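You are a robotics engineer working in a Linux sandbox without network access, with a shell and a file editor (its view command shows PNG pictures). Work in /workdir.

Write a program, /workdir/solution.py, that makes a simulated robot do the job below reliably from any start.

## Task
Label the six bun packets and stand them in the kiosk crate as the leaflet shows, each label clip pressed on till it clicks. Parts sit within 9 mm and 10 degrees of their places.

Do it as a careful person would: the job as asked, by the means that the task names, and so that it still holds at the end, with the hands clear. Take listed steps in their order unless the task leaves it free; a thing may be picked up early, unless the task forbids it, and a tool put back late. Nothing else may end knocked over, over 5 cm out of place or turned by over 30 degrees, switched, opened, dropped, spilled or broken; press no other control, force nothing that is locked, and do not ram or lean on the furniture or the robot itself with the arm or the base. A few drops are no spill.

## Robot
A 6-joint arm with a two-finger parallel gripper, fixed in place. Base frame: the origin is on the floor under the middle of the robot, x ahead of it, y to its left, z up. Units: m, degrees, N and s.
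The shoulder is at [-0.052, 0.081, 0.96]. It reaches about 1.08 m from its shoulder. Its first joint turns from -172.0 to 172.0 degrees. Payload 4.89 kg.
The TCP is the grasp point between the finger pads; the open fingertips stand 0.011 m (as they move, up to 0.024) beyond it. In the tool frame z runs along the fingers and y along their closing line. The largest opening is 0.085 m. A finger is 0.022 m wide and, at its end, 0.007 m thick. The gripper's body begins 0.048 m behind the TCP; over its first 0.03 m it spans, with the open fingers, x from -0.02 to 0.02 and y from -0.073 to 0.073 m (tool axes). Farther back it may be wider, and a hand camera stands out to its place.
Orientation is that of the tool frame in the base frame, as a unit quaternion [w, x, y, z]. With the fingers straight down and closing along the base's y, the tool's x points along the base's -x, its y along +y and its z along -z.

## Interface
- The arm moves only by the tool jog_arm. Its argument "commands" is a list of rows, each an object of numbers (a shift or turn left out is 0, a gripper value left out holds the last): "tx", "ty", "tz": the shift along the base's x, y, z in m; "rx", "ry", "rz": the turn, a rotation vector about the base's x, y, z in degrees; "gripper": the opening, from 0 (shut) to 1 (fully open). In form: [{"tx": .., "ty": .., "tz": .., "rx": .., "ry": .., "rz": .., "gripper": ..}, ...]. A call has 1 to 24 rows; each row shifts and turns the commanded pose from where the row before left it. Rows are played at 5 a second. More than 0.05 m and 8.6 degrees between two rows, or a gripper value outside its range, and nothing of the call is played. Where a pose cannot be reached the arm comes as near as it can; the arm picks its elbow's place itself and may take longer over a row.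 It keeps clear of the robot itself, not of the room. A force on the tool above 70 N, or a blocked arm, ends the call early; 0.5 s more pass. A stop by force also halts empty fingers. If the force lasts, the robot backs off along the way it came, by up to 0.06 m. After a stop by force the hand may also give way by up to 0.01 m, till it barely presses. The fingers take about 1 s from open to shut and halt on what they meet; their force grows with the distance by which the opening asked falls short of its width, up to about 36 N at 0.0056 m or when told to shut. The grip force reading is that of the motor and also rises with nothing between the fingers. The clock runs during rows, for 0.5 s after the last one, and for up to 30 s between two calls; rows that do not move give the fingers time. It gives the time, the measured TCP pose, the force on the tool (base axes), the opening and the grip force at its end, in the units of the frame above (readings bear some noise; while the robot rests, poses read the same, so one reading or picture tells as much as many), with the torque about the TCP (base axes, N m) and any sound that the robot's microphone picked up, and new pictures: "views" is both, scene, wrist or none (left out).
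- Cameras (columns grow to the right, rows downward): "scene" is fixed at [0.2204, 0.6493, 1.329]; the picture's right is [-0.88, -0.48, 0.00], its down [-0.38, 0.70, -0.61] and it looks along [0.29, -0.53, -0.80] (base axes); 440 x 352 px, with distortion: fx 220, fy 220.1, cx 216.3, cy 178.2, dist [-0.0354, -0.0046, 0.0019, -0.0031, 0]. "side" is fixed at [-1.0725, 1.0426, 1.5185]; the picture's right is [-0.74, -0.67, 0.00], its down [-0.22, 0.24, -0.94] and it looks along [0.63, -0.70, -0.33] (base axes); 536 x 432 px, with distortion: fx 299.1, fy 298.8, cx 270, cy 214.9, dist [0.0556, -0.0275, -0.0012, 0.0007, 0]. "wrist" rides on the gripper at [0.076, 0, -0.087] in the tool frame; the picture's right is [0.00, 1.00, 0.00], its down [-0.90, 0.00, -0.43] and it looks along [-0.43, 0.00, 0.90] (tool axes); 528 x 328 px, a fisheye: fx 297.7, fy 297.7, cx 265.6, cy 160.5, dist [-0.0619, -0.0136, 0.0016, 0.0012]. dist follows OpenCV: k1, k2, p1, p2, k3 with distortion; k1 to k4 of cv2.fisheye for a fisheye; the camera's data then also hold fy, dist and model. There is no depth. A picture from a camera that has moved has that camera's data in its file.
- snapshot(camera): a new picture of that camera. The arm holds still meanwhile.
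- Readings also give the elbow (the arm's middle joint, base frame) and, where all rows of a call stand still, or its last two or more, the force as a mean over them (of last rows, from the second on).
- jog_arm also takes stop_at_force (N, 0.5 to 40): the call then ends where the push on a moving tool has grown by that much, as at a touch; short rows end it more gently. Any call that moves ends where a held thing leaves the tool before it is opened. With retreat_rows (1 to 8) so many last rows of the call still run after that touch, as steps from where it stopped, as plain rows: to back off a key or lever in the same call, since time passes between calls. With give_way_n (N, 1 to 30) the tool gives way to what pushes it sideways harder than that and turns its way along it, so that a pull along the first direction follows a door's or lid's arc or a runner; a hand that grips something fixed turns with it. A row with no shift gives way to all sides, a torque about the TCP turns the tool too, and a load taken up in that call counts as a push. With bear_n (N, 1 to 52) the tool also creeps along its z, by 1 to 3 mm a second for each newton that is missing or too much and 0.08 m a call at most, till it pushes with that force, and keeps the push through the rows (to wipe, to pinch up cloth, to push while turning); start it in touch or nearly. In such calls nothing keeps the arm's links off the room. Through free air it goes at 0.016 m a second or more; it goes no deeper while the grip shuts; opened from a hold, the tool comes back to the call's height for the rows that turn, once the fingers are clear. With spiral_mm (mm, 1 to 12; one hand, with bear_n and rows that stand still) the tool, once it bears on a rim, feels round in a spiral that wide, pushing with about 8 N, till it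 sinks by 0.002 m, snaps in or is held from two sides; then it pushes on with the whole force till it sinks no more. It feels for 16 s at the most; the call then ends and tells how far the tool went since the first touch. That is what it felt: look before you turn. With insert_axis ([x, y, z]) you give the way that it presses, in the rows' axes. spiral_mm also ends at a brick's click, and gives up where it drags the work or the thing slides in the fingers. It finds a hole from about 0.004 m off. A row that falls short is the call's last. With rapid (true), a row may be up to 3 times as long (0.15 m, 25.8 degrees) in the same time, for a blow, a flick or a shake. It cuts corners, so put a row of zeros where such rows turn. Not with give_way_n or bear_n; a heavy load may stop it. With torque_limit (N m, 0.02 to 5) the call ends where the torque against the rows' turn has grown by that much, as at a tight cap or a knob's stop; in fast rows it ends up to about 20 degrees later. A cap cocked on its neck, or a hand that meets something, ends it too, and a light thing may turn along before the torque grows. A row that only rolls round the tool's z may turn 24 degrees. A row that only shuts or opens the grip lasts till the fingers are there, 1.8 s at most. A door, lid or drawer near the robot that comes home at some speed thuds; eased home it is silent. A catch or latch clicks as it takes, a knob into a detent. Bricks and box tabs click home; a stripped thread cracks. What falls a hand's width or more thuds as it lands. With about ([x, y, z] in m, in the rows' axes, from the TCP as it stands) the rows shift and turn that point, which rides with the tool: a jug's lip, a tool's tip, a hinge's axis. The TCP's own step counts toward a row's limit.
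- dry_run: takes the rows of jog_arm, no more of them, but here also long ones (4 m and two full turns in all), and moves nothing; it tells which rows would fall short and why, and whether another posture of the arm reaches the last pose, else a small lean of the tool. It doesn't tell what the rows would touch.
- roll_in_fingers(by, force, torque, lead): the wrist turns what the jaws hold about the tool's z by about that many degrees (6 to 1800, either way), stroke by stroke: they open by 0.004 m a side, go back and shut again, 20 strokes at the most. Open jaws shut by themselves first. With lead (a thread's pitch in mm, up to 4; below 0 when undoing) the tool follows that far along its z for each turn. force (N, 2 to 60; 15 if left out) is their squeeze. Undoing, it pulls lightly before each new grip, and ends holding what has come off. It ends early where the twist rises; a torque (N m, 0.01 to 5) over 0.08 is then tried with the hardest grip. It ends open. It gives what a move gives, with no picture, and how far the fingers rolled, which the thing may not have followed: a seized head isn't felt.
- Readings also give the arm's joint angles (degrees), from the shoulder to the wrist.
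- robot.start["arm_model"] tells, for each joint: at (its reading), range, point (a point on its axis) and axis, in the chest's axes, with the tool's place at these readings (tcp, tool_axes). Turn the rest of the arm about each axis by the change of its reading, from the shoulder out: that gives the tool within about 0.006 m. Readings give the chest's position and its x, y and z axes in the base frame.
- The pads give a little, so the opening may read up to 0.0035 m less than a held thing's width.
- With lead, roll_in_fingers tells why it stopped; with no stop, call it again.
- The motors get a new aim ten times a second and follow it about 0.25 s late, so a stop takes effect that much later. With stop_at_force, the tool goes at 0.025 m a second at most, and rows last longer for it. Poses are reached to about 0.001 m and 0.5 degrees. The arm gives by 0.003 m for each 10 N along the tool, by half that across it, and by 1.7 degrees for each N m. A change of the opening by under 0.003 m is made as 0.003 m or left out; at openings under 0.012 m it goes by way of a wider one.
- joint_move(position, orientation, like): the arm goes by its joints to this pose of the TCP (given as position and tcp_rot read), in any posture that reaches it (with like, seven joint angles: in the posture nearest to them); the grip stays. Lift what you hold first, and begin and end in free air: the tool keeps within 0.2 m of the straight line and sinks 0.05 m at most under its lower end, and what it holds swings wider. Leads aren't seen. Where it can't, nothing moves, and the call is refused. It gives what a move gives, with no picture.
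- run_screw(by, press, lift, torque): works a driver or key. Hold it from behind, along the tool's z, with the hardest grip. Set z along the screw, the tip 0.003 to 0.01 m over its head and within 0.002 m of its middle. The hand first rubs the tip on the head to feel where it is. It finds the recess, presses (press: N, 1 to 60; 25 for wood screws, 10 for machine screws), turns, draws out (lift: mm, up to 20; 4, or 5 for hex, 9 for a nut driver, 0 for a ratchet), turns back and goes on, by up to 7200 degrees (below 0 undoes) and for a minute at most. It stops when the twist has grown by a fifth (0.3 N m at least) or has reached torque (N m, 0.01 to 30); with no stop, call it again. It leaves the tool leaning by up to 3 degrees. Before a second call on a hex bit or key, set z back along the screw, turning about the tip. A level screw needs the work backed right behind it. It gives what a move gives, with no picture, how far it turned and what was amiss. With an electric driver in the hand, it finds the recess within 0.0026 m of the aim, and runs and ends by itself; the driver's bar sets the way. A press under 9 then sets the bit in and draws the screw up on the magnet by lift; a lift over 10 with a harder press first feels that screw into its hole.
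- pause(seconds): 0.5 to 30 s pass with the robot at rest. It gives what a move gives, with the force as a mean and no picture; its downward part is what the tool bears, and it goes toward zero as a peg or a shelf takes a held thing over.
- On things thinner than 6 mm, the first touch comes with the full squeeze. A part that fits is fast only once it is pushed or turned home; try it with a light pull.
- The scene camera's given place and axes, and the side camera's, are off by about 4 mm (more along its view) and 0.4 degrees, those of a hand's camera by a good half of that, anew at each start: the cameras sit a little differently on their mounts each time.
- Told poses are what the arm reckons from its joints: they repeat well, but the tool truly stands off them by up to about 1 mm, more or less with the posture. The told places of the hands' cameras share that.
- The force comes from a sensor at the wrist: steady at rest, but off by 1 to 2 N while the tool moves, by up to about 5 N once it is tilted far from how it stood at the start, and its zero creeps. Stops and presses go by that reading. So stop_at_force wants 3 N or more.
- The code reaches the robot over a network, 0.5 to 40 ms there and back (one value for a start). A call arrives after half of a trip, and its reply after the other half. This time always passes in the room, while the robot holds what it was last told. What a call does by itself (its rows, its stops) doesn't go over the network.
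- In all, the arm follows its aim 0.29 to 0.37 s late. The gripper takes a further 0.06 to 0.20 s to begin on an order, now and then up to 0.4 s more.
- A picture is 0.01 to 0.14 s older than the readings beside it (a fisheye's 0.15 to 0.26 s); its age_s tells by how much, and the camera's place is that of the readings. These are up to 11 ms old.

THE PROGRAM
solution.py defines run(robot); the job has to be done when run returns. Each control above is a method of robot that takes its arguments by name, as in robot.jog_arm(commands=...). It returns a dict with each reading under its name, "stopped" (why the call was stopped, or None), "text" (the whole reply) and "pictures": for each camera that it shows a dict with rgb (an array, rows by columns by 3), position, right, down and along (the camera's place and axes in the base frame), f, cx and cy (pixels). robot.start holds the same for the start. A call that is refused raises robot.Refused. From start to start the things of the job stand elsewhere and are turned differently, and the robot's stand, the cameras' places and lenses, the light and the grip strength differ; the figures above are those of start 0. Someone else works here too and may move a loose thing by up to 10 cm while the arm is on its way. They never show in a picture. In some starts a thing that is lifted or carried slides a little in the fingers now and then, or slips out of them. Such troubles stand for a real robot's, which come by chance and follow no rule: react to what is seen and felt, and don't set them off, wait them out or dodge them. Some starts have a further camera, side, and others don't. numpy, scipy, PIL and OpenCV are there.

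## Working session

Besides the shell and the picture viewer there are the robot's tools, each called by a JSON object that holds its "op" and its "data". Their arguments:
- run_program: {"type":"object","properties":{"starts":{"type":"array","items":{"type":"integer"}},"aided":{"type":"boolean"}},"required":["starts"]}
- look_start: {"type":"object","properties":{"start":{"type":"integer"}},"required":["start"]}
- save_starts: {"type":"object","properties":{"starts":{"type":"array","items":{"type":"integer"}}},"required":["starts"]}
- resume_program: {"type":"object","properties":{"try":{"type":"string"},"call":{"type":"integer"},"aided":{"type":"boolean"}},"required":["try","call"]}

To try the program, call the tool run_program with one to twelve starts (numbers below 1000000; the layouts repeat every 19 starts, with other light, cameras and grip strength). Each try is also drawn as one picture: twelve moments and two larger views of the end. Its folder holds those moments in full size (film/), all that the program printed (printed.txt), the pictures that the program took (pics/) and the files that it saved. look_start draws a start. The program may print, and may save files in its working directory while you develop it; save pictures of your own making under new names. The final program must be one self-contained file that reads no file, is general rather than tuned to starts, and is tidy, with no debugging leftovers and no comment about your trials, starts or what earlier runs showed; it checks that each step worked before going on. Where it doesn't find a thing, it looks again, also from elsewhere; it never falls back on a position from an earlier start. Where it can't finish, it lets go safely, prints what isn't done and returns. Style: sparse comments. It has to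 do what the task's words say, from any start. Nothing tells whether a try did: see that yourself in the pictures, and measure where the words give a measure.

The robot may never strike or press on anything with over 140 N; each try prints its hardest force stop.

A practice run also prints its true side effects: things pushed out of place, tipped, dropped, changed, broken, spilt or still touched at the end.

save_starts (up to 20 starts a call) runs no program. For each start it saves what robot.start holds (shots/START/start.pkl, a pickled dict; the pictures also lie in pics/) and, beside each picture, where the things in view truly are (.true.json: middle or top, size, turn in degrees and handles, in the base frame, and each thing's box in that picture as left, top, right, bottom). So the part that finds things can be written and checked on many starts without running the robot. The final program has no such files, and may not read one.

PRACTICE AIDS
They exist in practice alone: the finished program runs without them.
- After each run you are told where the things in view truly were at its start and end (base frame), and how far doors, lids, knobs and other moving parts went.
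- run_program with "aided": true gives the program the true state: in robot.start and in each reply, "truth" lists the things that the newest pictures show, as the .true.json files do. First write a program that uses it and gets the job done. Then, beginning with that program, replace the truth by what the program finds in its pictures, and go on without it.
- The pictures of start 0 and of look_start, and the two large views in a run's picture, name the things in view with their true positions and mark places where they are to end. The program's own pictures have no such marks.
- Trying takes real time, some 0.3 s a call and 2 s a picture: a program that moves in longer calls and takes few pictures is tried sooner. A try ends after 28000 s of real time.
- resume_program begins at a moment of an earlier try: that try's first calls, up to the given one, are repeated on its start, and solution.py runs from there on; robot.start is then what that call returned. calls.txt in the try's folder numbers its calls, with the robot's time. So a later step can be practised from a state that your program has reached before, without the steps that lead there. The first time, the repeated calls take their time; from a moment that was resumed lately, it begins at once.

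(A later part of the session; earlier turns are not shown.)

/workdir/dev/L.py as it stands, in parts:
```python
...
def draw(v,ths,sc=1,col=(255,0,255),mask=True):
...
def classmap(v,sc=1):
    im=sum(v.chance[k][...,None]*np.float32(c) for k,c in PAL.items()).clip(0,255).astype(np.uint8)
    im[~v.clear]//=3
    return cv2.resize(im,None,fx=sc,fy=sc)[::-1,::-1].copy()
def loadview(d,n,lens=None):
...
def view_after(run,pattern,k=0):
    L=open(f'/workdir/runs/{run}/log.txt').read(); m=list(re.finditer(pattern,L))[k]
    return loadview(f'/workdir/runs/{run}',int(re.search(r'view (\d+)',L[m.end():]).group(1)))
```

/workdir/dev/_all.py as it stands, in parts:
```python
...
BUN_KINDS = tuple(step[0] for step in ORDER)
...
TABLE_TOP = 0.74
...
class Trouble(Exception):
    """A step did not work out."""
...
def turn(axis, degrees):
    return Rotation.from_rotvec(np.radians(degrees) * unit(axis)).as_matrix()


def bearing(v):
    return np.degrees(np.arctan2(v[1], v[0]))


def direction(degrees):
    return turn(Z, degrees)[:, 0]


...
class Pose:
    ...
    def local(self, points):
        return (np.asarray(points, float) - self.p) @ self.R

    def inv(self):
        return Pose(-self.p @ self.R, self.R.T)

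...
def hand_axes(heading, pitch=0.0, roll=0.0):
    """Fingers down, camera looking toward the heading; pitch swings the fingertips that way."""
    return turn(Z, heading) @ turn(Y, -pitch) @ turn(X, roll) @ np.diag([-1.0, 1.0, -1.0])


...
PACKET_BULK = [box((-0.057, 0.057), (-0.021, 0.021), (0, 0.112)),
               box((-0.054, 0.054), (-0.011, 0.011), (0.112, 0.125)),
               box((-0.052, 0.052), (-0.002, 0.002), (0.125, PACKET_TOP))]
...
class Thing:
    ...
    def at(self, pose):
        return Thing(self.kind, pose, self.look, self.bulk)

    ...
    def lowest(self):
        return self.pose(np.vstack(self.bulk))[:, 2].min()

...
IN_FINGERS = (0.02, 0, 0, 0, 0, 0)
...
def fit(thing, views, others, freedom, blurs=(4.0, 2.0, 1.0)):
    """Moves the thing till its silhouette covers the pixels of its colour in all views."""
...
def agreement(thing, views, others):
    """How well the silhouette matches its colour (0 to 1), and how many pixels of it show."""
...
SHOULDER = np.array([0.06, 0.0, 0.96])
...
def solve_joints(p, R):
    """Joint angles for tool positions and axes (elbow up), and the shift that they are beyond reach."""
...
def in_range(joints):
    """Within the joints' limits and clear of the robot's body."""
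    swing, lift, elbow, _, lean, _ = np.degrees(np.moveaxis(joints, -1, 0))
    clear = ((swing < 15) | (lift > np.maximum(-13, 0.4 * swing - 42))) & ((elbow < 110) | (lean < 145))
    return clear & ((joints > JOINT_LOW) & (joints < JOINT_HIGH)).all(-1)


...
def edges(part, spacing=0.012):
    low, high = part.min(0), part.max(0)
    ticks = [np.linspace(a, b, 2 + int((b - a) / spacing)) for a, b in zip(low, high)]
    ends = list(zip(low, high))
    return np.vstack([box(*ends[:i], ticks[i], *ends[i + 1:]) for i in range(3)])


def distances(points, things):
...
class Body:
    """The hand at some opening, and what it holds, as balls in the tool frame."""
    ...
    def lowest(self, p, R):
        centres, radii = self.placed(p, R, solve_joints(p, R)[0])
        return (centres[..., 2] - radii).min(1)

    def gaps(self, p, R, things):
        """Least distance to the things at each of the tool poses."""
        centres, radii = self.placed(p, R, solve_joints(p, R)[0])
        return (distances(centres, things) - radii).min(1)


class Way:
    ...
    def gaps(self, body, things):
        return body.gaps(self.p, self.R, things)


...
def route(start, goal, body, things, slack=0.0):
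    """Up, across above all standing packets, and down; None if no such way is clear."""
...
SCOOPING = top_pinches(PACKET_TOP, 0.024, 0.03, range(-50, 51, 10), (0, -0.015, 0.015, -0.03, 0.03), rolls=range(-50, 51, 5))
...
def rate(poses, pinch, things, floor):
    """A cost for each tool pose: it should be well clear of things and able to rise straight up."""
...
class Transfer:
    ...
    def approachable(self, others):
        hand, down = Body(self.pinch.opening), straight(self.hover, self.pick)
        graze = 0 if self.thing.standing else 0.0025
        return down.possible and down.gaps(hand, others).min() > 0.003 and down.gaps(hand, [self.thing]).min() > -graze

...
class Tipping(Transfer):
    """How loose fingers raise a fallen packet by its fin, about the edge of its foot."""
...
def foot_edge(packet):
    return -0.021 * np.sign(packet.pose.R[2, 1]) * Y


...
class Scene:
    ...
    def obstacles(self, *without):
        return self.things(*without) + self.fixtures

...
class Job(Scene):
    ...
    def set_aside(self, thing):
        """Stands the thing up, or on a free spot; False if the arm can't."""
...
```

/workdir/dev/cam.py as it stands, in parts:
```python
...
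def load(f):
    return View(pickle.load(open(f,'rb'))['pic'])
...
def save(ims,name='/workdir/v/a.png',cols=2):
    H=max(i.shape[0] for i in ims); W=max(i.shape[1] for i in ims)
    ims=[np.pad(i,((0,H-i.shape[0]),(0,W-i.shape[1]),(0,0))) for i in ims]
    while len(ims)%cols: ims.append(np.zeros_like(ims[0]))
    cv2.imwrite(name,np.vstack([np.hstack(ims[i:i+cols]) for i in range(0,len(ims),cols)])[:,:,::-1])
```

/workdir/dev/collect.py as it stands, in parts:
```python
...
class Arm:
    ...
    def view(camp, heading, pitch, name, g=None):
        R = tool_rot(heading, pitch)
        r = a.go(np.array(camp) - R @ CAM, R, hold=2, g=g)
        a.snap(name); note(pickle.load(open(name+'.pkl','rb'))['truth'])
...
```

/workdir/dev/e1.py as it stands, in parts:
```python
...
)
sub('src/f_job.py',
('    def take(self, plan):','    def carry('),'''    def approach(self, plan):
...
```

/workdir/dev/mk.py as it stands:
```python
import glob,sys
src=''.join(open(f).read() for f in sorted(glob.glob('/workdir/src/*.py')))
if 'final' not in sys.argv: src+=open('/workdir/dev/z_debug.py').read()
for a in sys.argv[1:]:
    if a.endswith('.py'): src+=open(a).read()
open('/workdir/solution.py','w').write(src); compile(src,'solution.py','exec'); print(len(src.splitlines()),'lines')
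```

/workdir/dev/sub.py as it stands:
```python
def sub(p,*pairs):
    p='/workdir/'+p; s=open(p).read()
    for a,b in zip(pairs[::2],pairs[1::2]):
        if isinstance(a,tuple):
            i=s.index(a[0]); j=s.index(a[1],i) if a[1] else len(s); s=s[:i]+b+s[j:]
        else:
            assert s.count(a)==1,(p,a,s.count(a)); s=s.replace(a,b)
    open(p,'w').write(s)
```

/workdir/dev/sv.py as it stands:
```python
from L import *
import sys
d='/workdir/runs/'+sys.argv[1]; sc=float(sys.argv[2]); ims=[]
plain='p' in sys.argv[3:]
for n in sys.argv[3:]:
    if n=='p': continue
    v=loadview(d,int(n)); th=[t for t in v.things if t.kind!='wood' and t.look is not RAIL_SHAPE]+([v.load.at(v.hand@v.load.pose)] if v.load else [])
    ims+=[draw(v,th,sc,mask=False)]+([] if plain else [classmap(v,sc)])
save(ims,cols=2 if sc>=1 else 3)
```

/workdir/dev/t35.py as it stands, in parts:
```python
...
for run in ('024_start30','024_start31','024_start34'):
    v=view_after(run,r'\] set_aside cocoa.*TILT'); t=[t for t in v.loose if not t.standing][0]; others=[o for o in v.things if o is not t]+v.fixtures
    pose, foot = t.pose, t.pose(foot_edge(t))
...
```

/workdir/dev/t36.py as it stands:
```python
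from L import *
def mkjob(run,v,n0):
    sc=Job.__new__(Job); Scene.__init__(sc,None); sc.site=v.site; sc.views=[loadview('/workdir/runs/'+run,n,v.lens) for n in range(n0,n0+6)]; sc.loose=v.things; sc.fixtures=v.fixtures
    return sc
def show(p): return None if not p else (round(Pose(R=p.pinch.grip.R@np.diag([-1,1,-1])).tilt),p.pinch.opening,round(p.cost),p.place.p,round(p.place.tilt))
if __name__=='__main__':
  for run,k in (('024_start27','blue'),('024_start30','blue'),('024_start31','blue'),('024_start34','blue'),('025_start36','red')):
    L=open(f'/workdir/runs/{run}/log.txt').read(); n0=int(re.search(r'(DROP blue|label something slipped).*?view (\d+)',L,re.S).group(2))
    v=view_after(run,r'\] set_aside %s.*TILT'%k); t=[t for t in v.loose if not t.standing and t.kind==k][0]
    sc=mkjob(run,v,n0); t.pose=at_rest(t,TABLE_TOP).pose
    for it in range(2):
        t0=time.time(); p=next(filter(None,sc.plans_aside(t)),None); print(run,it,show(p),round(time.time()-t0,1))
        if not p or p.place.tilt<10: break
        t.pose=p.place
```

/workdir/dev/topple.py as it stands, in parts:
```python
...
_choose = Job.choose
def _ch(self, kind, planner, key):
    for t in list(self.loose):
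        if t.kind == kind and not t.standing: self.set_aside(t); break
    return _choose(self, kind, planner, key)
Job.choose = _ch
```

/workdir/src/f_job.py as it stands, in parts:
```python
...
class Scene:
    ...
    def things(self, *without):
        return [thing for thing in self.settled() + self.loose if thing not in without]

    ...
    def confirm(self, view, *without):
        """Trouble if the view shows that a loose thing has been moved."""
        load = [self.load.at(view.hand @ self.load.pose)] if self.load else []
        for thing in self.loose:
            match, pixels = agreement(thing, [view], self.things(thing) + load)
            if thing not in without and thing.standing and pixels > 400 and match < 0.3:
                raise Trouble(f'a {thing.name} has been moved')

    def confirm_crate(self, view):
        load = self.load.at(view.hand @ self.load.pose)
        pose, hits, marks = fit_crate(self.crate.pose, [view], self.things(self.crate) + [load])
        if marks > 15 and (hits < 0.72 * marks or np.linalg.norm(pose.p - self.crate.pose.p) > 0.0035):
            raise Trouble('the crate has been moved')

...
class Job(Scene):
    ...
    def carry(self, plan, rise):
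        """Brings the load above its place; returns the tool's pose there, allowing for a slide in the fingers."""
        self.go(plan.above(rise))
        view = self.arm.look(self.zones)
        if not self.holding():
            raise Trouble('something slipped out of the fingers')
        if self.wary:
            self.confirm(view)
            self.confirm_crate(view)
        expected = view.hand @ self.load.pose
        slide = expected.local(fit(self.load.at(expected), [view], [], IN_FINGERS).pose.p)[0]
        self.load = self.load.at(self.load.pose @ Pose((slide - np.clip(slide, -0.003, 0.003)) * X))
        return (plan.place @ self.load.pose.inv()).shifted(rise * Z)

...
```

```bash
cd /workdir; awk '{t=substr($1,2)+0} t>=205 && t<=290' runs/026_start41/log.txt | grep -v "   view" | cut -c1-170 | head -40; echo; awk '{t=substr($1,2)+0} t>=112 && t<=134' runs/026_start43/log.txt | cut -c1-170; echo; grep -h "carry shift" runs/02[56]_*/log.txt | awk '$5!=0' | cut -c1-120
```

```text
[207]   -> take width 0.0019 F [ 0.31 -0.95 -0.25] 
[215]   -> carry shift 0.0 true-est [-0.8 -0.3 -0.3] yaw -0.1 tilt 0/0.1 
[222]   -> lower 0.0754 of 0.090 F [ 1.1 -0.8 -0.4] 
[225] fill (-0.069, 0.0)
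[225] take sugared@[1.092 0.161 0.74 ] pitch 35 open 0.034 mis 0 cost 16 to [0.786 0.268 0.748]
[234]   -> sight sugared moved [ 2.1 -0.2  0. ] -2.2 true-est [-1.5 -0.3  0. ] yaw 1.8 tilt 0/0.0 
[240]   -> take width 0.0019 F [ 0.23 -1.   -0.17] 
[260]   -> carry shift 8.6 true-est [-7.5 -0.4 -0.2] yaw 0.4 tilt 0/0.3 
[269]   -> lower 0.0748 of 0.090 F [ 0.3  0.  -0.9] 
[272] label (0.069, 0.0)
[280]    OFF sugared bun packet [0.781, 0.273, 0.827] yaw -45.0 tilt 0 by 0.009
[280]   -> sight sugared moved [-1.   3.3  0. ] -3.8 true-est [ 0.5 -3.2 -0.1] yaw 3.7 tilt 0/0.0 
[280] take green@[0.737 0.065 0.792] pitch 0 open 0.034 mis 0 cost 0 to [0.883 0.171 0.908]
[288]   -> sight green moved [-1.1 -0.2  0. ] 0.0 true-est [-0.5  0.2  0. ] yaw -0.5 tilt 0/0.0 

[114]   -> lower 0.0714 of 0.090 F [ 0.3 -0.7  0.9] 
[117] label (0.069, 0.072)
[124]    view 12
[124]   -> sight cocoa moved [-0.6  3.8  0. ] -9.8 true-est [ 0.6 -3.3  0.1] yaw 9.8 tilt 0/0.0 
[124] take blue@[0.297 0.461 0.792] pitch 0 open 0.034 mis 0 cost 0 to [0.454 0.718 0.908]
[132]    view 13
[132]   !! take a red clip has been moved
[132]   !! label a red clip has been moved
[132] free_hand
[132] survey

[190]   -> carry shift -1.8 true-est [ 3.1  0.4 -0.4] yaw 0.5 tilt 2/0.1 
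[281]   -> carry shift 1.0 true-est [ 2.5  0.3 -6.5] yaw 0.1 tilt 0/0.5 
[363]   -> carry shift 0.2 true-est [ 2.3  0.1 -0.3] yaw -0.1 tilt 2/0.2 
[337]   -> carry shift -1.0 true-est [ 1.5 -0.5 -0.3] yaw -0.1 tilt 0/0.0 
[516]   -> carry shift 0.3 true-est [ 3.1 -0.8  0.7] yaw -0.1 tilt 0/0.3 
[66]   -> carry shift -1.9 true-est [ 2.1  0.5 -3.7] yaw 0.4 tilt 0/0.0 
[99]   -> carry shift -1.2 true-est [0.4 0.4 0.2] yaw 0.4 tilt 0/0.2 
[638]   -> carry shift -1.3 true-est [ 1.5  0.5 -3.2] yaw 0.0 tilt 1/0.1 
[144]   -> carry shift -2.4 true-est [ 1.1 -0.  -4.8] yaw -0.2 tilt 0/0.1 
[342]   -> carry shift 0.9 true-est [-0.   0.2 -0. ] yaw -0.1 tilt 0/0.5 
[254]   -> carry shift 6.6 true-est [-6.2 -0.2  0.9] yaw 0.1 tilt 0/0.0 
[103]   -> carry shift 4.0 true-est [-3.2 -0.3  0.1] yaw 0.1 tilt 1/0.3 
[260]   -> carry shift 8.6 true-est [-7.5 -0.4 -0.2] yaw 0.4 tilt 0/0.3 
[673]   -> carry shift -0.4 true-est [-0.3  0.1 -0.3] yaw -0.3 tilt 0/0.2 
[314]   -> carry shift -0.1 true-est [-0.2  0.2  0.2] yaw -0.0 tilt 1/0.3 
```

```bash
cd /workdir/dev; cat > t39.py <<'E'
from L import *
ims=[]
for d in sorted(glob.glob('/workdir/runs/02[56]_*')):
    L=open(d+'/log.txt').read()
    for m in re.finditer(r'view (\d+)\n(?:[^\n]*OFF[^\n]*\n)*[^\n]*carry shift (\S+) true-est \[ *(\S+)',L):
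        if abs(float(m.group(2)))<1.7: continue
        v=loadview(d,int(m.group(1))); e=v.load.at(v.hand@v.load.pose); f=fit(e,[v],[],IN_FINGERS)
        print(d[-11:],m.group(1),e.kind,m.group(2),m.group(3),(e.pose.local(f.pose.p)*1000).round(1),np.round(agreement(e,[v],[]),2),np.round(agreement(f,[v],[]),2))
        if abs(float(m.group(2)))>3: ims+=[draw(v,[e],0.7,mask=False),classmap(v,0.7)]
v=loadview('/workdir/runs/026_start43',13)
for t in v.loose: print(t.kind,np.round(agreement(t,[v],[o for o in v.things if o is not t]),2))
ims+=[draw(v,v.loose,0.7,mask=False),classmap(v,0.7)]
save(ims,cols=2)
E
python3 t39.py
```

```text
025_start32 18 blue -1.8 3.1 [-4.8 -0.  -0. ] [  0.8 772. ] [  0.84 673.  ]
025_start38 9 golden -1.9 2.1 [-4.9  0.   0. ] [    0.64 10740.  ] [    0.67 10934.  ]
026_start36 13 cocoa -2.4 1.1 [-5.4 -0.   0. ] [    0.71 10319.  ] [    0.78 10522.  ]
026_start40 21 sugared 6.6 -6.2 [ 9.6  0.  -0. ] [   0.64 3595.  ] [   0.55 3889.  ]
026_start41 12 cocoa 4.0 -3.2 [ 7.  0. -0.] [    0.58 10096.  ] [   0.58 9347.  ]
026_start41 22 sugared 8.6 -7.5 [11.6 -0.   0. ] [   0.66 2689.  ] [   0.6 3377. ]
blue [   0.97 1078.  ]
blue [0. 0.]
green [  0.99 430.  ]
green [0. 0.]
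red [ 0.95 90.  ]
red [  0. 982.]
golden [0. 0.]
golden [0. 0.]
sugared [0. 0.]
sugared [0. 0.]
```

View /workdir/v/a.png

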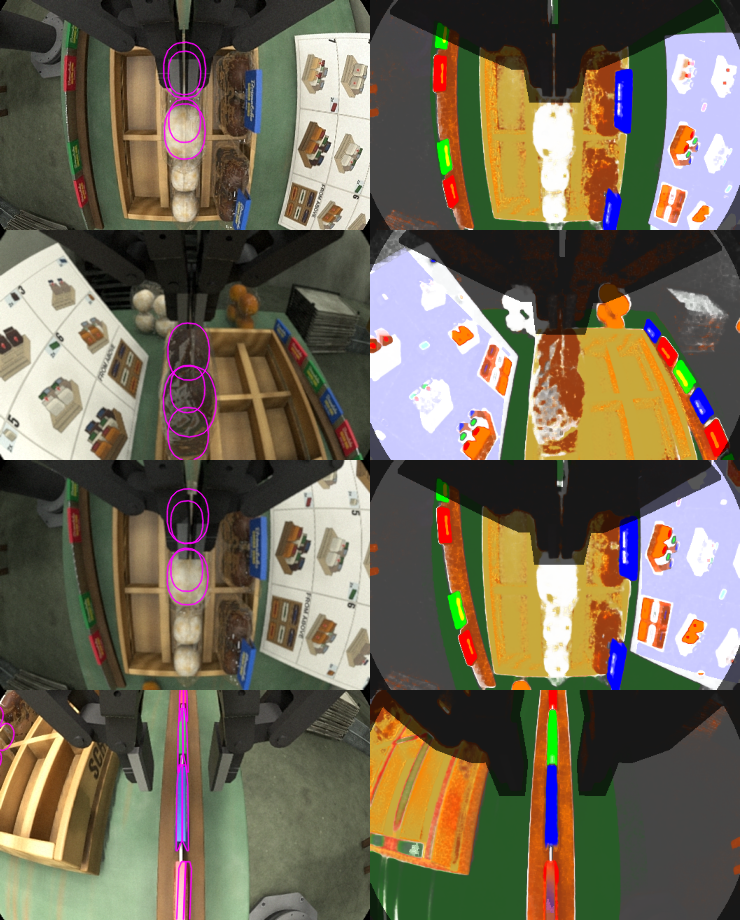

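```bash
cd /workdir/dev; cat > /tmp/e.py <<'E'
from sub import sub
sub('src/f_job.py',
 ("        expected = view.hand @ self.load.pose\n", "        return (plan.place @ self.load.pose.inv())"), '''        expected, others = self.load.at(view.hand @ self.load.pose), self.things()
        seen = fit(expected, [view], others, IN_FINGERS)
        if agreement(seen, [view], others)[0] > agreement(expected, [view], others)[0] + 0.1:
            self.load = self.load.at(view.hand.inv() @ seen.pose)
''',
 ("        \"\"\"Trouble if the view shows that a loose thing", "    def confirm_crate"), '''        """Trouble if the view shows that a waiting packet has been moved."""
        load = [self.load.at(view.hand @ self.load.pose)] if self.load else []
        for thing in self.loose:
            if thing.kind in BUN_KINDS and thing.standing and thing not in without:
                match, pixels = agreement(thing, [view], self.things(thing) + load)
                if pixels > 400 and match < 0.3:
                    raise Trouble(f'a {thing.name} has been moved')

''')
E
python3 -c "
import sys; sys.path.insert(0,'.'); exec(open('/tmp/e.py').read())"
cat > t40.py <<'E'
from L import *
# false slide estimates, and how well a true slide would be seen
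rows=[]
for d in sorted(glob.glob('/workdir/runs/02[56]_*')):
    L=open(d+'/log.txt').read()
    for m in re.finditer(r'view (\d+)\n(?:[^\n]*OFF[^\n]*\n)*[^\n]*carry shift (\S+) true-est \[ *(\S+)',L):
        v=loadview(d,int(m.group(1))); e=v.load.at(v.hand@v.load.pose); true=float(m.group(2))+float(m.group(3))
        r=[e.kind in BUN_KINDS]
        for s in (0,8,-8):
            g=e.at(e.pose@Pose((s/1000,0,0))); f=fit(g,[v],v.things,IN_FINGERS)
            r+=[e.pose.local(f.pose.p)[0]*1000-true,agreement(f,[v],v.things)[0]-agreement(g,[v],v.things)[0]]
        rows.append(r)
R=np.array(rows,float)
for k in (1,0):
    Q=R[R[:,0]==k]; print('packet' if k else 'clip',len(Q))
    for j in (1,3,5):
        acc=Q[:,j+1]>0.1; print('  accepted',acc.sum(),'err',np.abs(Q[acc,j]).round(1).max() if acc.any() else None,'all err pct',np.percentile(np.abs(Q[:,j]),[50,90,100]).round(1),'gain',np.percentile(Q[:,j+1],[10,50,100]).round(2))
E
python3 t40.py; cd ..; python3 dev/mk.py dev/topple.py
```

```text
packet 83
  accepted 0 err None all err pct [1.  3.2 6.2] gain [-0.01  0.    0.1 ]
  accepted 73 err 5.1 all err pct [1.  3.2 6.2] gain [0.09 0.23 0.77]
  accepted 58 err 3.7 all err pct [1.  3.2 6.2] gain [0.05 0.14 0.94]
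clip 71
  accepted 0 err None all err pct [1.2 2.8 6.1] gain [-0.    0.01  0.08]
  accepted 62 err 6.1 all err pct [1.2 2.7 6.1] gain [0.09 0.21 0.35]
  accepted 61 err 4.0 all err pct [1.2 2.7 6.2] gain [0.09 0.16 0.33]
1699 lines
```

```bash
cd /workdir; python3 - <<'E'
s=open('dev/topple.py').read()
i=s.index('def _ch(')
s=s[:i]+'''def _ch(self, kind, planner, key):
    for _ in range(3):
        ts = [t for t in self.loose if t.kind == kind and not t.standing]
        if not ts or not self.set_aside(ts[0]): break
    return _choose(self, kind, planner, key)
Job.choose = _ch
'''
open('dev/topple.py','w').write(s)
E
python3 dev/mk.py dev/topple.py
```

```text
1700 lines
```

{"op": "run_program", "data": {"starts": [27,30,31,44,45], "aided": true}}

```text
start 27: the program ran to its end; ended at 670 s after 344 calls; force stops 0; side effects: none; picture: runs/027_start27/film.png
truly, at the start (base frame, m): golden bun packet middle [0.77, 0.409, 0.819], turned 24.0 degrees; golden bun packet middle [0.956, -0.141, 0.819], turned -48.0 degrees; sugared bun packet middle [1.091, -0.013, 0.819], turned -52.0 degrees; sugared bun packet middle [0.647, 0.313, 0.819], turned -17.0 degrees; cocoa bun packet middle [0.572, 0.24, 0.819], turned -49.0 degrees; cocoa bun packet middle [1.031, -0.097, 0.819], turned -45.0 degrees; red label clip middle [0.798, -0.106, 0.777], turned -49.0 degrees; red label clip middle [0.647, 0.065, 0.777], turned -49.0 degrees; green label clip middle [0.597, 0.122, 0.777], turned -49.0 degrees; green label clip middle [0.748, -0.049, 0.777], turned -49.0 degrees; blue label clip middle [0.697, 0.008, 0.777], turned -49.0 degrees; blue label clip middle [0.848, -0.163, 0.777], turned -49.0 degrees; label rail middle [0.722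, -0.021, 0.765], turned -49.0 degrees; wooden kiosk crate middle [0.87, 0.113, 0.776], turned -45.0 degrees
truly, at the end (base frame, m): golden bun packet middle [0.77, 0.409, 0.819], turned 24.0 degrees; golden bun packet middle [0.956, -0.141, 0.819], turned -48.0 degrees; sugared bun packet middle [0.618, 0.591, 0.819], turned 77.0 degrees; sugared bun packet middle [0.647, 0.313, 0.819], turned -17.0 degrees; cocoa bun packet middle [0.971, 0.114, 0.827], turned 135.0 degrees; cocoa bun packet middle [1.031, -0.097, 0.819], turned -45.0 degrees; red label clip middle [0.798, -0.106, 0.777], turned -49.0 degrees; red label clip middle [0.647, 0.065, 0.777], turned -49.0 degrees; green label clip middle [0.597, 0.122, 0.777], turned -49.0 degrees; green label clip middle [0.748, -0.049, 0.777], turned -49.0 degrees; blue label clip middle [0.506, 0.702, 0.755], turned 58.0 degrees; blue label clip middle [0.971, 0.114, 0.893], turned -45.0 degrees; wooden kiosk crate middle [0.87, 0.113, 0.776], turned -45.0 degrees; leaflet middle [1.069, 0.375, 0.873], turned -42.0 degrees; label rail middle [0.722, -0.021, 0.765], turned -49.0 degrees
truly, parts that move: gift box right inner wall turns from 90 (shut) to 0 (open) degrees: 0 at the start, 0 to 0 on the way, 0 at the end; gift box right wall top turns from 90 (shut) to 0 (open) degrees: 0 at the start, 0 to 0 on the way, 0 at the end; gift box right outer wall turns from 90 (shut) to 0 (open) degrees: 0 at the start, 0 to 0 on the way, 0 at the end; gift box right front ear turns from 90 (shut) to 0 (open) degrees: -0 at the start, -0 to -0 on the way, -0 at the end; gift box right lid wing turns from 90 (shut) to 0 (open) degrees: 0 at the start, 0 to 0 on the way, 0 at the end; gift box right back ear turns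 from 90 (shut) to 0 (open) degrees: 0 at the start, 0 to 0 on the way, 0 at the end; gift box tuck flap turns from 90 (shut) to 0 (open) degrees: -0 at the start, -0 to -0 on the way, -0 at the end; gift box lid turns from 90 (shut) to 0 (open) degrees: -0 at the start, -0 to -0 on the way, -0 at the end

start 30: the program ran to its end; ended at 639 s after 323 calls; force stops 0; side effects: none; picture: runs/027_start30/film.png
truly, at the start (base frame, m): golden bun packet middle [0.819, 0.4, 0.819], turned 126.0 degrees; golden bun packet middle [0.91, -0.054, 0.819], turned 95.0 degrees; sugared bun packet middle [1.048, 0.108, 0.819], turned -103.0 degrees; sugared bun packet middle [0.655, 0.476, 0.819], turned -11.0 degrees; cocoa bun packet middle [0.574, 0.331, 0.819], turned -19.0 degrees; cocoa bun packet middle [0.986, 0.002, 0.819], turned -50.0 degrees; red label clip middle [0.756, -0.05, 0.777], turned -46.0 degrees; red label clip middle [0.596, 0.112, 0.777], turned -46.0 degrees; green label clip middle [0.543, 0.167, 0.777], turned -46.0 degrees; green label clip middle [0.703, 0.004, 0.777], turned -46.0 degrees; blue label clip middle [0.649, 0.058, 0.777], turned -46.0 degrees; blue label clip middle [0.809, -0.105, 0.777], turned -46.0 degrees; red sticker middle [0.352, 0.494, 0.815], turned -45.0 degrees; label feeder middle [0.386, 0.528, 0.777], turned -45.0 degrees
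truly, at the end (base frame, m): golden bun packet middle [0.819, 0.4, 0.819], turned 126.0 degrees; golden bun packet middle [0.91, -0.054, 0.819], turned 95.0 degrees; sugared bun packet middle [0.515, 0.693, 0.819], turned -153.0 degrees; sugared bun packet middle [0.655, 0.476, 0.819], turned -11.0 degrees; cocoa bun packet middle [0.437, 0.4, 0.79], turned -162.0 degrees; cocoa bun packet middle [0.9, 0.188, 0.827], turned -45.0 degrees; red label clip middle [0.756, -0.05, 0.777], turned -46.0 degrees; red label clip middle [0.596, 0.112, 0.777], turned -46.0 degrees; green label clip middle [0.543, 0.167, 0.777], turned -46.0 degrees; green label clip middle [0.703, 0.004, 0.777], turned -46.0 degrees; blue label clip middle [0.659, 0.637, 0.755], turned -133.0 degrees; blue label clip middle [0.9, 0.188, 0.893], turned -45.0 degrees; wooden kiosk crate middle [0.799, 0.184, 0.776], turned -45.0 degrees; leaflet middle [1.024, 0.41, 0.873], turned -45.0 degrees; label rail middle [0.676, 0.031, 0.765], turned -46.0 degrees
truly, parts that move: gift box right inner wall turns from 90 (shut) to 0 (open) degrees: 0 at the start, 0 to 0 on the way, 0 at the end; gift box right lid wing turns from 90 (shut) to 0 (open) degrees: 0 at the start, 0 to 0 on the way, 0 at the end; gift box right back ear turns from 90 (shut) to 0 (open) degrees: 0 at the start, 0 to 0 on the way, 0 at the end; gift box right wall top turns from 90 (shut) to 0 (open) degrees: 0 at the start, 0 to 0 on the way, 0 at the end

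start 31: the program ran to its end; ended at 555 s after 282 calls; force stops 0; side effects: none; picture: runs/027_start31/film.png
truly, at the start (base frame, m): golden bun packet middle [0.781, 0.395, 0.819], turned -54.0 degrees; golden bun packet middle [1.122, 0.015, 0.819], turned 139.0 degrees; sugared bun packet middle [1.064, 0.156, 0.819], turned 146.0 degrees; sugared bun packet middle [0.577, 0.326, 0.819], turned 73.0 degrees; cocoa bun packet middle [0.619, 0.19, 0.819], turned 143.0 degrees; cocoa bun packet middle [1.022, -0.094, 0.819], turned -21.0 degrees; red label clip middle [0.819, -0.117, 0.777], turned -45.0 degrees; red label clip middle [0.657, 0.043, 0.777], turned -45.0 degrees; green label clip middle [0.603, 0.096, 0.777], turned -45.0 degrees; green label clip middle [0.765, -0.064, 0.777], turned -45.0 degrees; blue label clip middle [0.711, -0.011, 0.777], turned -45.0 degrees; blue label clip middle [0.873, -0.171, 0.777], turned -45.0 degrees; label rail middle [0.738, -0.037, 0.765], turned -45.0 degrees
truly, at the end (base frame, m): golden bun packet middle [0.781, 0.395, 0.819], turned -54.0 degrees; golden bun packet middle [0.658, 0.523, 0.819], turned -169.0 degrees; sugared bun packet middle [1.064, 0.156, 0.819], turned 146.0 degrees; sugared bun packet middle [0.577, 0.326, 0.819], turned 73.0 degrees; cocoa bun packet middle [0.638, 0.242, 0.761], turned -42.0 degrees; cocoa bun packet middle [1.022, -0.094, 0.819], turned -21.0 degrees; red label clip middle [0.657, 0.043, 0.777], turned -45.0 degrees; green label clip middle [0.603, 0.096, 0.777], turned -45.0 degrees; green label clip middle [0.765, -0.064, 0.777], turned -45.0 degrees; blue label clip middle [0.711, -0.011, 0.777], turned -45.0 degrees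; wooden kiosk crate middle [0.87, 0.113, 0.776], turned -45.0 degrees; red sticker middle [0.423, 0.423, 0.815], turned -45.0 degrees; label feeder middle [0.457, 0.457, 0.777], turned -45.0 degrees; label rail middle [0.738, -0.037, 0.765], turned -45.0 degrees; leaflet middle [1.093, 0.351, 0.873], turned -46.0 degrees
truly, parts that move: gift box right inner wall turns from 90 (shut) to 0 (open) degrees: 0 at the start, 0 to 0 on the way, 0 at the end; gift box right wall top turns from 90 (shut) to 0 (open) degrees: 0 at the start, 0 to 0 on the way, 0 at the end; gift box right outer wall turns from 90 (shut) to 0 (open) degrees: 0 at the start, 0 to 0 on the way, 0 at the end; gift box right front ear turns from 90 (shut) to 0 (open) degrees: -0 at the start, -0 to -0 on the way, -0 at the end; gift box right lid wing turns from 90 (shut) to 0 (open) degrees: 0 at the start, 0 to 0 on the way, 0 at the end; gift box right back ear turns from 90 (shut) to 0 (open) degrees: 0 at the start, 0 to 0 on the way, 0 at the end; gift box tuck flap turns from 90 (shut) to 0 (open) degrees: -0 at the start, -0 to -0 on the way, -0 at the end; gift box lid turns from 90 (shut) to 0 (open) degrees: -0 at the start, -0 to -0 on the way, -0 at the end
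Stopped: there is no clear way.

start 44: the program ran to its end; ended at 708 s after 382 calls; force stops 0; side effects: none; picture: runs/027_start44/film.png
truly, at the start (base frame, m): golden bun packet middle [0.664, 0.547, 0.819], turned 151.0 degrees; golden bun packet middle [0.851, 0.411, 0.819], turned 133.0 degrees; sugared bun packet middle [0.993, 0.18, 0.819], turned -56.0 degrees; sugared bun packet middle [0.586, 0.473, 0.819], turned -82.0 degrees; cocoa bun packet middle [0.47, 0.429, 0.819], turned 128.0 degrees; cocoa bun packet middle [0.933, 0.104, 0.819], turned -48.0 degrees; red label clip middle [0.728, 0.058, 0.777], turned -42.0 degrees; red label clip middle [0.56, 0.211, 0.777], turned -42.0 degrees; green label clip middle [0.504, 0.263, 0.777], turned -42.0 degrees; green label clip middle [0.672, 0.109, 0.777], turned -42.0 degrees; blue label clip middle [0.616, 0.16, 0.777], turned -42.0 degrees; blue label clip middle [0.784, 0.006, 0.777], turned -42.0 degrees; label rail middle [0.644, 0.134, 0.765], turned -42.0 degrees
truly, at the end (base frame, m): golden bun packet middle [0.664, 0.547, 0.819], turned 151.0 degrees; golden bun packet middle [0.851, 0.411, 0.819], turned 133.0 degrees; sugared bun packet middle [0.993, 0.18, 0.819], turned -56.0 degrees; sugared bun packet middle [0.548, 0.676, 0.819], turned 54.0 degrees; cocoa bun packet middle [0.483, 0.375, 0.761], turned 52.0 degrees; cocoa bun packet middle [0.87, 0.29, 0.827], turned -44.0 degrees; red label clip middle [0.728, 0.058, 0.777], turned -42.0 degrees; red label clip middle [0.56, 0.211, 0.777], turned -42.0 degrees; green label clip middle [0.504, 0.263, 0.777], turned -42.0 degrees; green label clip middle [0.672, 0.109, 0.777], turned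 -42.0 degrees; blue label clip middle [0.907, 0.07, 0.755], turned 5.0 degrees; blue label clip middle [0.87, 0.29, 0.893], turned -44.0 degrees; wooden kiosk crate middle [0.77, 0.286, 0.776], turned -44.0 degrees; leaflet middle [1.006, 0.504, 0.873], turned -41.0 degrees; label rail middle [0.644, 0.134, 0.765], turned -42.0 degrees
truly, parts that move: gift box right inner wall turns from 90 (shut) to 0 (open) degrees: 0 at the start, 0 to 0 on the way, 0 at the end; gift box right lid wing turns from 90 (shut) to 0 (open) degrees: 0 at the start, 0 to 0 on the way, 0 at the end; gift box right wall top turns from 90 (shut) to 0 (open) degrees: 0 at the start, 0 to 0 on the way, 0 at the end

start 45: the program ran to its end; ended at 671 s after 337 calls; force stops 0; side effects: none; picture: runs/027_start45/film.png
truly, at the start (base frame, m): golden bun packet middle [0.735, 0.56, 0.819], turned 89.0 degrees; golden bun packet middle [0.946, 0.021, 0.819], turned 25.0 degrees; sugared bun packet middle [1.021, 0.166, 0.819], turned -100.0 degrees; sugared bun packet middle [0.655, 0.404, 0.819], turned 72.0 degrees; cocoa bun packet middle [0.586, 0.504, 0.819], turned -173.0 degrees; cocoa bun packet middle [1.116, 0.247, 0.819], turned 125.0 degrees; red label clip middle [0.785, 0.112, 0.777], turned -41.0 degrees; red label clip middle [0.613, 0.262, 0.777], turned -41.0 degrees; green label clip middle [0.556, 0.312, 0.777], turned -41.0 degrees; green label clip middle [0.728, 0.162, 0.777], turned -41.0 degrees; blue label clip middle [0.67, 0.212, 0.777], turned -41.0 degrees; blue label clip middle [0.842, 0.062, 0.777], turned -41.0 degrees
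truly, at the end (base frame, m): golden bun packet middle [0.735, 0.56, 0.819], turned 89.0 degrees; golden bun packet middle [0.946, 0.021, 0.819], turned 25.0 degrees; sugared bun packet middle [0.446, 0.418, 0.819], turned -133.0 degrees; sugared bun packet middle [0.655, 0.404, 0.819], turned 72.0 degrees; cocoa bun packet middle [0.586, 0.504, 0.819], turned -173.0 degrees; cocoa bun packet middle [0.934, 0.292, 0.827], turned 135.0 degrees; red label clip middle [0.785, 0.112, 0.777], turned -41.0 degrees; red label clip middle [0.613, 0.262, 0.777], turned -41.0 degrees; green label clip middle [0.556, 0.312, 0.777], turned -41.0 degrees; green label clip middle [0.728, 0.162, 0.777], turned -41.0 degrees; blue label clip middle [0.615, 0.673, 0.755], turned -129.0 degrees; blue label clip middle [0.934, 0.292, 0.893], turned -45.0 degrees; wooden kiosk crate middle [0.834, 0.29, 0.776], turned -45.0 degrees; leaflet middle [1.06, 0.516, 0.873], turned -45.0 degrees; label rail middle [0.699, 0.187, 0.765], turned -41.0 degrees
truly, parts that move: gift box right inner wall turns from 90 (shut) to 0 (open) degrees: 0 at the start, 0 to 0.1 on the way, 0 at the end; gift box right lid wing turns from 90 (shut) to 0 (open) degrees: 0 at the start, 0 to 0 on the way, 0 at the end; gift box right back ear turns from 90 (shut) to 0 (open) degrees: 0 at the start, 0 to 0 on the way, 0 at the end; gift box right wall top turns from 90 (shut) to 0 (open) degrees: 0 at the start, -0.1 to 0 on the way, -0 at the end; gift box right outer wall turns from 90 (shut) to 0 (open) degrees: -0 at the start, -0 to -0 on the way, 0 at the end; gift box right front ear turns from 90 (shut) to 0 (open) degrees: 0 at the start, 0 to 0 on the way, 0 at the end
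```

```bash
cd /workdir; for s in 30 31 44; do echo == $s; grep -E "!!|OFF|set_aside|examine|tip_up|reply|back_off|DROP|take " runs/027_start$s/log.txt | grep -v "heard: snap" | grep -v "blue" | grep -v "> take"| cut -c1-190 | head -22; done
```

```text
== 30
[35] set_aside sugared@[1.046 0.111 0.74 ]
[35] take sugared@[1.046 0.111 0.74 ] pitch 50 open 0.07 mis 12 cost 37 to [0.517 0.694 0.74 ]
[89]   -> set_aside True 
[89] take cocoa@[0.574 0.332 0.74 ] pitch 0 open 0.034 mis 0 cost 2 to [0.898 0.187 0.748]
[129]    DROP cocoa [0.435  0.4071 0.8975]
[133]   !! fill dropped on purpose
[142]    OFF cocoa bun packet [0.437, 0.4, 0.79] yaw -162.0 tilt 66 by 0.677
[161] examine cocoa [0.4586 0.4213 0.79  ]
[193]   -> examine True missing [] last ['cocoa@[0.459 0.331 0.759] TILT 65 z [-0.28  0.87  0.42]'] [0.4373 0.3992 0.7923] 
[193] set_aside cocoa@[0.459 0.331 0.759] TILT 65 z [-0.28  0.87  0.42]
[193]   -> set_aside False 
[193] set_aside cocoa@[0.459 0.331 0.759] TILT 65 z [-0.28  0.87  0.42]
[193]   -> set_aside False 
[193] take cocoa@[0.985 0.004 0.74 ] pitch 15 open 0.034 mis 0 cost 7 to [0.898 0.187 0.748]
[276]   !! label dropped on purpose
[303] examine cocoa [0.4586 0.4213 0.79  ]
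[354] set_aside cocoa@[0.459 0.331 0.76 ] TILT 65 z [-0.27  0.87  0.42]
[354]   -> set_aside False 
[423] examine cocoa [0.4586 0.4213 0.79  ]
[483]   -> set_aside True cpu 20
[550] examine cocoa [0.4586 0.4213 0.79  ]
[600]   -> set_aside True cpu 19
== 31
[36] set_aside golden@[1.121 0.017 0.74 ]
[36] take golden@[1.121 0.017 0.74 ] pitch 60 open 0.07 mis 8 cost 35 to [0.656 0.522 0.74 ]
[87]   -> set_aside True 
[87] take cocoa@[0.619 0.191 0.74 ] pitch 15 open 0.034 mis 0 cost 7 to [0.97  0.116 0.748]
[127]    DROP cocoa [0.6437 0.2445 0.899 ]
[132]   !! fill dropped on purpose
[138]    OFF cocoa bun packet [0.638, 0.242, 0.761] yaw -42.0 tilt 90 by 0.513
[157] examine cocoa [0.6963 0.2578 0.765 ]
[192]   -> examine True missing [] last ['cocoa@[0.692 0.303 0.761] TILT 90 z [-0.67 -0.74 -0.  ]'] [0.6397 0.244  0.761 ] 
[192] set_aside cocoa@[0.692 0.303 0.761] TILT 90 z [-0.67 -0.74 -0.  ]
[192] tip_up cocoa@[0.692 0.303 0.761] TILT 90 z [-0.67 -0.74 -0.  ] pitch 10 open 0.03 mis 30 cost 18 to [0.707 0.318 0.74 ]
[200]   !! tip_up there is no clear way
[200]   !! set_aside there is no clear way
[228] examine cocoa [0.6963 0.2578 0.765 ]
[264]   -> examine True missing [] last ['cocoa@[0.693 0.303 0.761] TILT 90 z [-0.67 -0.74 -0.  ]'] [0.6396 0.2441 0.761 ] 
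[264] set_aside cocoa@[0.693 0.303 0.761] TILT 90 z [-0.67 -0.74 -0.  ]
[264] tip_up cocoa@[0.693 0.303 0.761] TILT 90 z [-0.67 -0.74 -0.  ] pitch 10 open 0.03 mis 30 cost 18 to [0.707 0.318 0.74 ]
[272]   !! tip_up there is no clear way
[272]   !! set_aside there is no clear way
[300] examine cocoa [0.6963 0.2578 0.765 ]
[336]   -> examine True missing [] last ['cocoa@[0.692 0.303 0.761] TILT 90 z [-0.67 -0.74 -0.  ]'] [0.6396 0.2441 0.761 ] 
[336] set_aside cocoa@[0.692 0.303 0.761] TILT 90 z [-0.67 -0.74 -0.  ]
== 44
[31] take cocoa@[0.47  0.431 0.74 ] pitch 0 open 0.034 mis 0 cost 2 to [0.863 0.292 0.748]
[66]    DROP cocoa [0.4809 0.3762 0.8975]
[71]   !! fill dropped on purpose
[77]    OFF cocoa bun packet [0.483, 0.375, 0.761] yaw 52.0 tilt 90 by 0.529
[94] examine cocoa [0.4613 0.4322 0.765 ]
[125]   -> examine True missing [] last ['cocoa@[0.42  0.426 0.761] TILT 90 z [ 0.79 -0.62 -0.  ]'] [0.482  0.3771 0.761 ] 
[125] set_aside cocoa@[0.42  0.426 0.761] TILT 90 z [ 0.79 -0.62 -0.  ]
[125] tip_up cocoa@[0.42  0.426 0.761] TILT 90 z [ 0.79 -0.62 -0.  ] pitch 10 open 0.03 mis 35 cost 43 to [0.403 0.439 0.74 ]
[142]    back_off width 0.0304 F [1.2 3.5 6.6] off [ 30.3872 -33.4146   1.0613]
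[145]   !! tip_up the fingers met something
[145]   !! set_aside the fingers met something
[171] examine cocoa [0.4613 0.4322 0.765 ]
[202]   -> examine True missing [] last ['cocoa@[0.43  0.344 0.761] TILT 90 z [0.62 0.79 0.  ]'] [0.4784 0.4065 0.761 ] 
[202] set_aside cocoa@[0.43  0.344 0.761] TILT 90 z [0.62 0.79 0.  ]
[202]   -> set_aside False 
[202] set_aside sugared@[0.587 0.473 0.74 ]
[202] take sugared@[0.587 0.473 0.74 ] pitch 0 open 0.07 mis 8 cost 18 to [0.549 0.675 0.74 ]
[252]   -> set_aside True 
[252] set_aside cocoa@[0.43  0.344 0.761] TILT 90 z [0.62 0.79 0.  ]
[252]   -> set_aside False 
[252] take cocoa@[0.934 0.105 0.74 ] pitch 0 open 0.034 mis 0 cost 2 to [0.869 0.29  0.748]
[326]   !! label dropped on purpose
```

```bash
cd /workdir/dev; cat > t41.py <<'E'
from t36 import *
import collections,sys
def case(run,pat,k=0):
    L=open(f'/workdir/runs/{run}/log.txt').read(); m=list(re.finditer(pat,L))[k]
    n0=int(re.findall(r'survey\n\S+ +view (\d+)',L[:m.start()])[-1])
    v=view_after(run,pat,k); t=[t for t in v.loose if not t.standing and t.kind in BUN_KINDS][0]
    return mkjob(run,v,n0),t,v
if __name__=='__main__':
  for run,pat,k in (('027_start30',r'\] set_aside cocoa.*TILT',0),('027_start31',r'tip_up there is no',0),('027_start44',r'\] set_aside cocoa.*TILT',2)):
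    sc,t,v=case(run,pat,k); others=sc.obstacles(t); pose=t.pose
    foot=pose(foot_edge(t)); stood=Pose(foot, turn(np.cross(pose.R[:, 2], Z), pose.tilt)) @ Pose(-foot) @ pose
    corners = stood(np.vstack([edges(part) for part in PACKET_BULK]))
    print(run,'R2',pose.R[2],'foot',foot,'stood gap',distances(corners, others).min().round(3),'site local',sc.site.local(t.middle), sc.site.R.T@pose.R[:,2])
    P=[pose@p.pose for p in SCOOPING]; p=np.array([q.p for q in P]); R=np.array([q.R for q in P]); j,b=solve_joints(p,R); ok=in_range(j)&~b.any(1)
    g=Body(0.03).gaps(p,R,others); lo=Body(0.03).lowest(p,R)
    print('  n',len(P),'range',ok.sum(),'gap',(g>0.004).sum(),'low',(lo>t.lowest+0.0012).sum(),'range&low',(ok&(lo>t.lowest+0.0012)).sum(),'all',(ok&(g>0.004)&(lo>t.lowest+0.0012)).sum())
    c=rate(P,SCOOPING[0],others,t.lowest); why=collections.Counter()
    for i in np.flatnonzero(np.isfinite(c)):
        e=rate([stood@SCOOPING[i].grip],SCOOPING[i],others,TABLE_TOP)[0]; pl=Tipping(t,SCOOPING[i],stood,0); a=pl.arc
        home=Pose(SHOULDER+0.6*direction(bearing(t.middle-SHOULDER))+0.15*Z,hand_axes(bearing(t.middle-SHOULDER)))
        why[tuple(map(bool,(np.isfinite(e),a.possible,a.drawn_in<0.0005,pl.approachable(others),a.gaps(Body(0.03),others).min()>0.003,route(home,pl.hover,Body(0.03),others+[t]) is not None)))]+=1
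    print('  end,possible,drawn,approach,gap,route',dict(why))
E
python3 t41.py; python3 sv.py 027_start30 0.7 16 17 18 p
```

```text
027_start30 R2 [-0.0061  0.9093  0.4161] foot [0.4565 0.3391 0.7403] stood gap 0.099 site local [-0.3905 -0.1135  0.0436] [-0.8075  0.4182  0.4161]
  n 2310 range 1335 gap 0 low 1706 range&low 1335 all 0
  end,possible,drawn,approach,gap,route {}
027_start31 R2 [ 0.  1. -0.] foot [0.6925 0.3028 0.74  ] stood gap 0.045 site local [-0.2553 -0.0469  0.021 ] [ 0.0546 -0.9985 -0.    ]
  n 2310 range 765 gap 1069 low 550 range&low 528 all 279
  end,possible,drawn,approach,gap,route {(True, True, True, False, True, True): 73, (True, True, True, True, True, True): 31, (True, True, True, True, True, False): 76, (True, True, True, False, True, False): 12, (True, True, True, False, False, True): 45, (True, True, True, False, False, False): 2, (True, True, True, True, False, False): 26, (True, True, True, True, False, True): 10, (False, True, True, True, False, True): 2, (False, True, True, True, False, False): 1, (False, True, True, False, False, True): 1}
027_start44 R2 [0. 1. 0.] foot [0.4295 0.3444 0.74  ] stood gap 0.006 site local [-0.2794 -0.1412  0.021 ] [-0.1103  0.9939  0.    ]
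  n 2310 range 700 gap 136 low 550 range&low 546 all 56
  end,possible,drawn,approach,gap,route {(True, True, True, False, True, True): 56}
```

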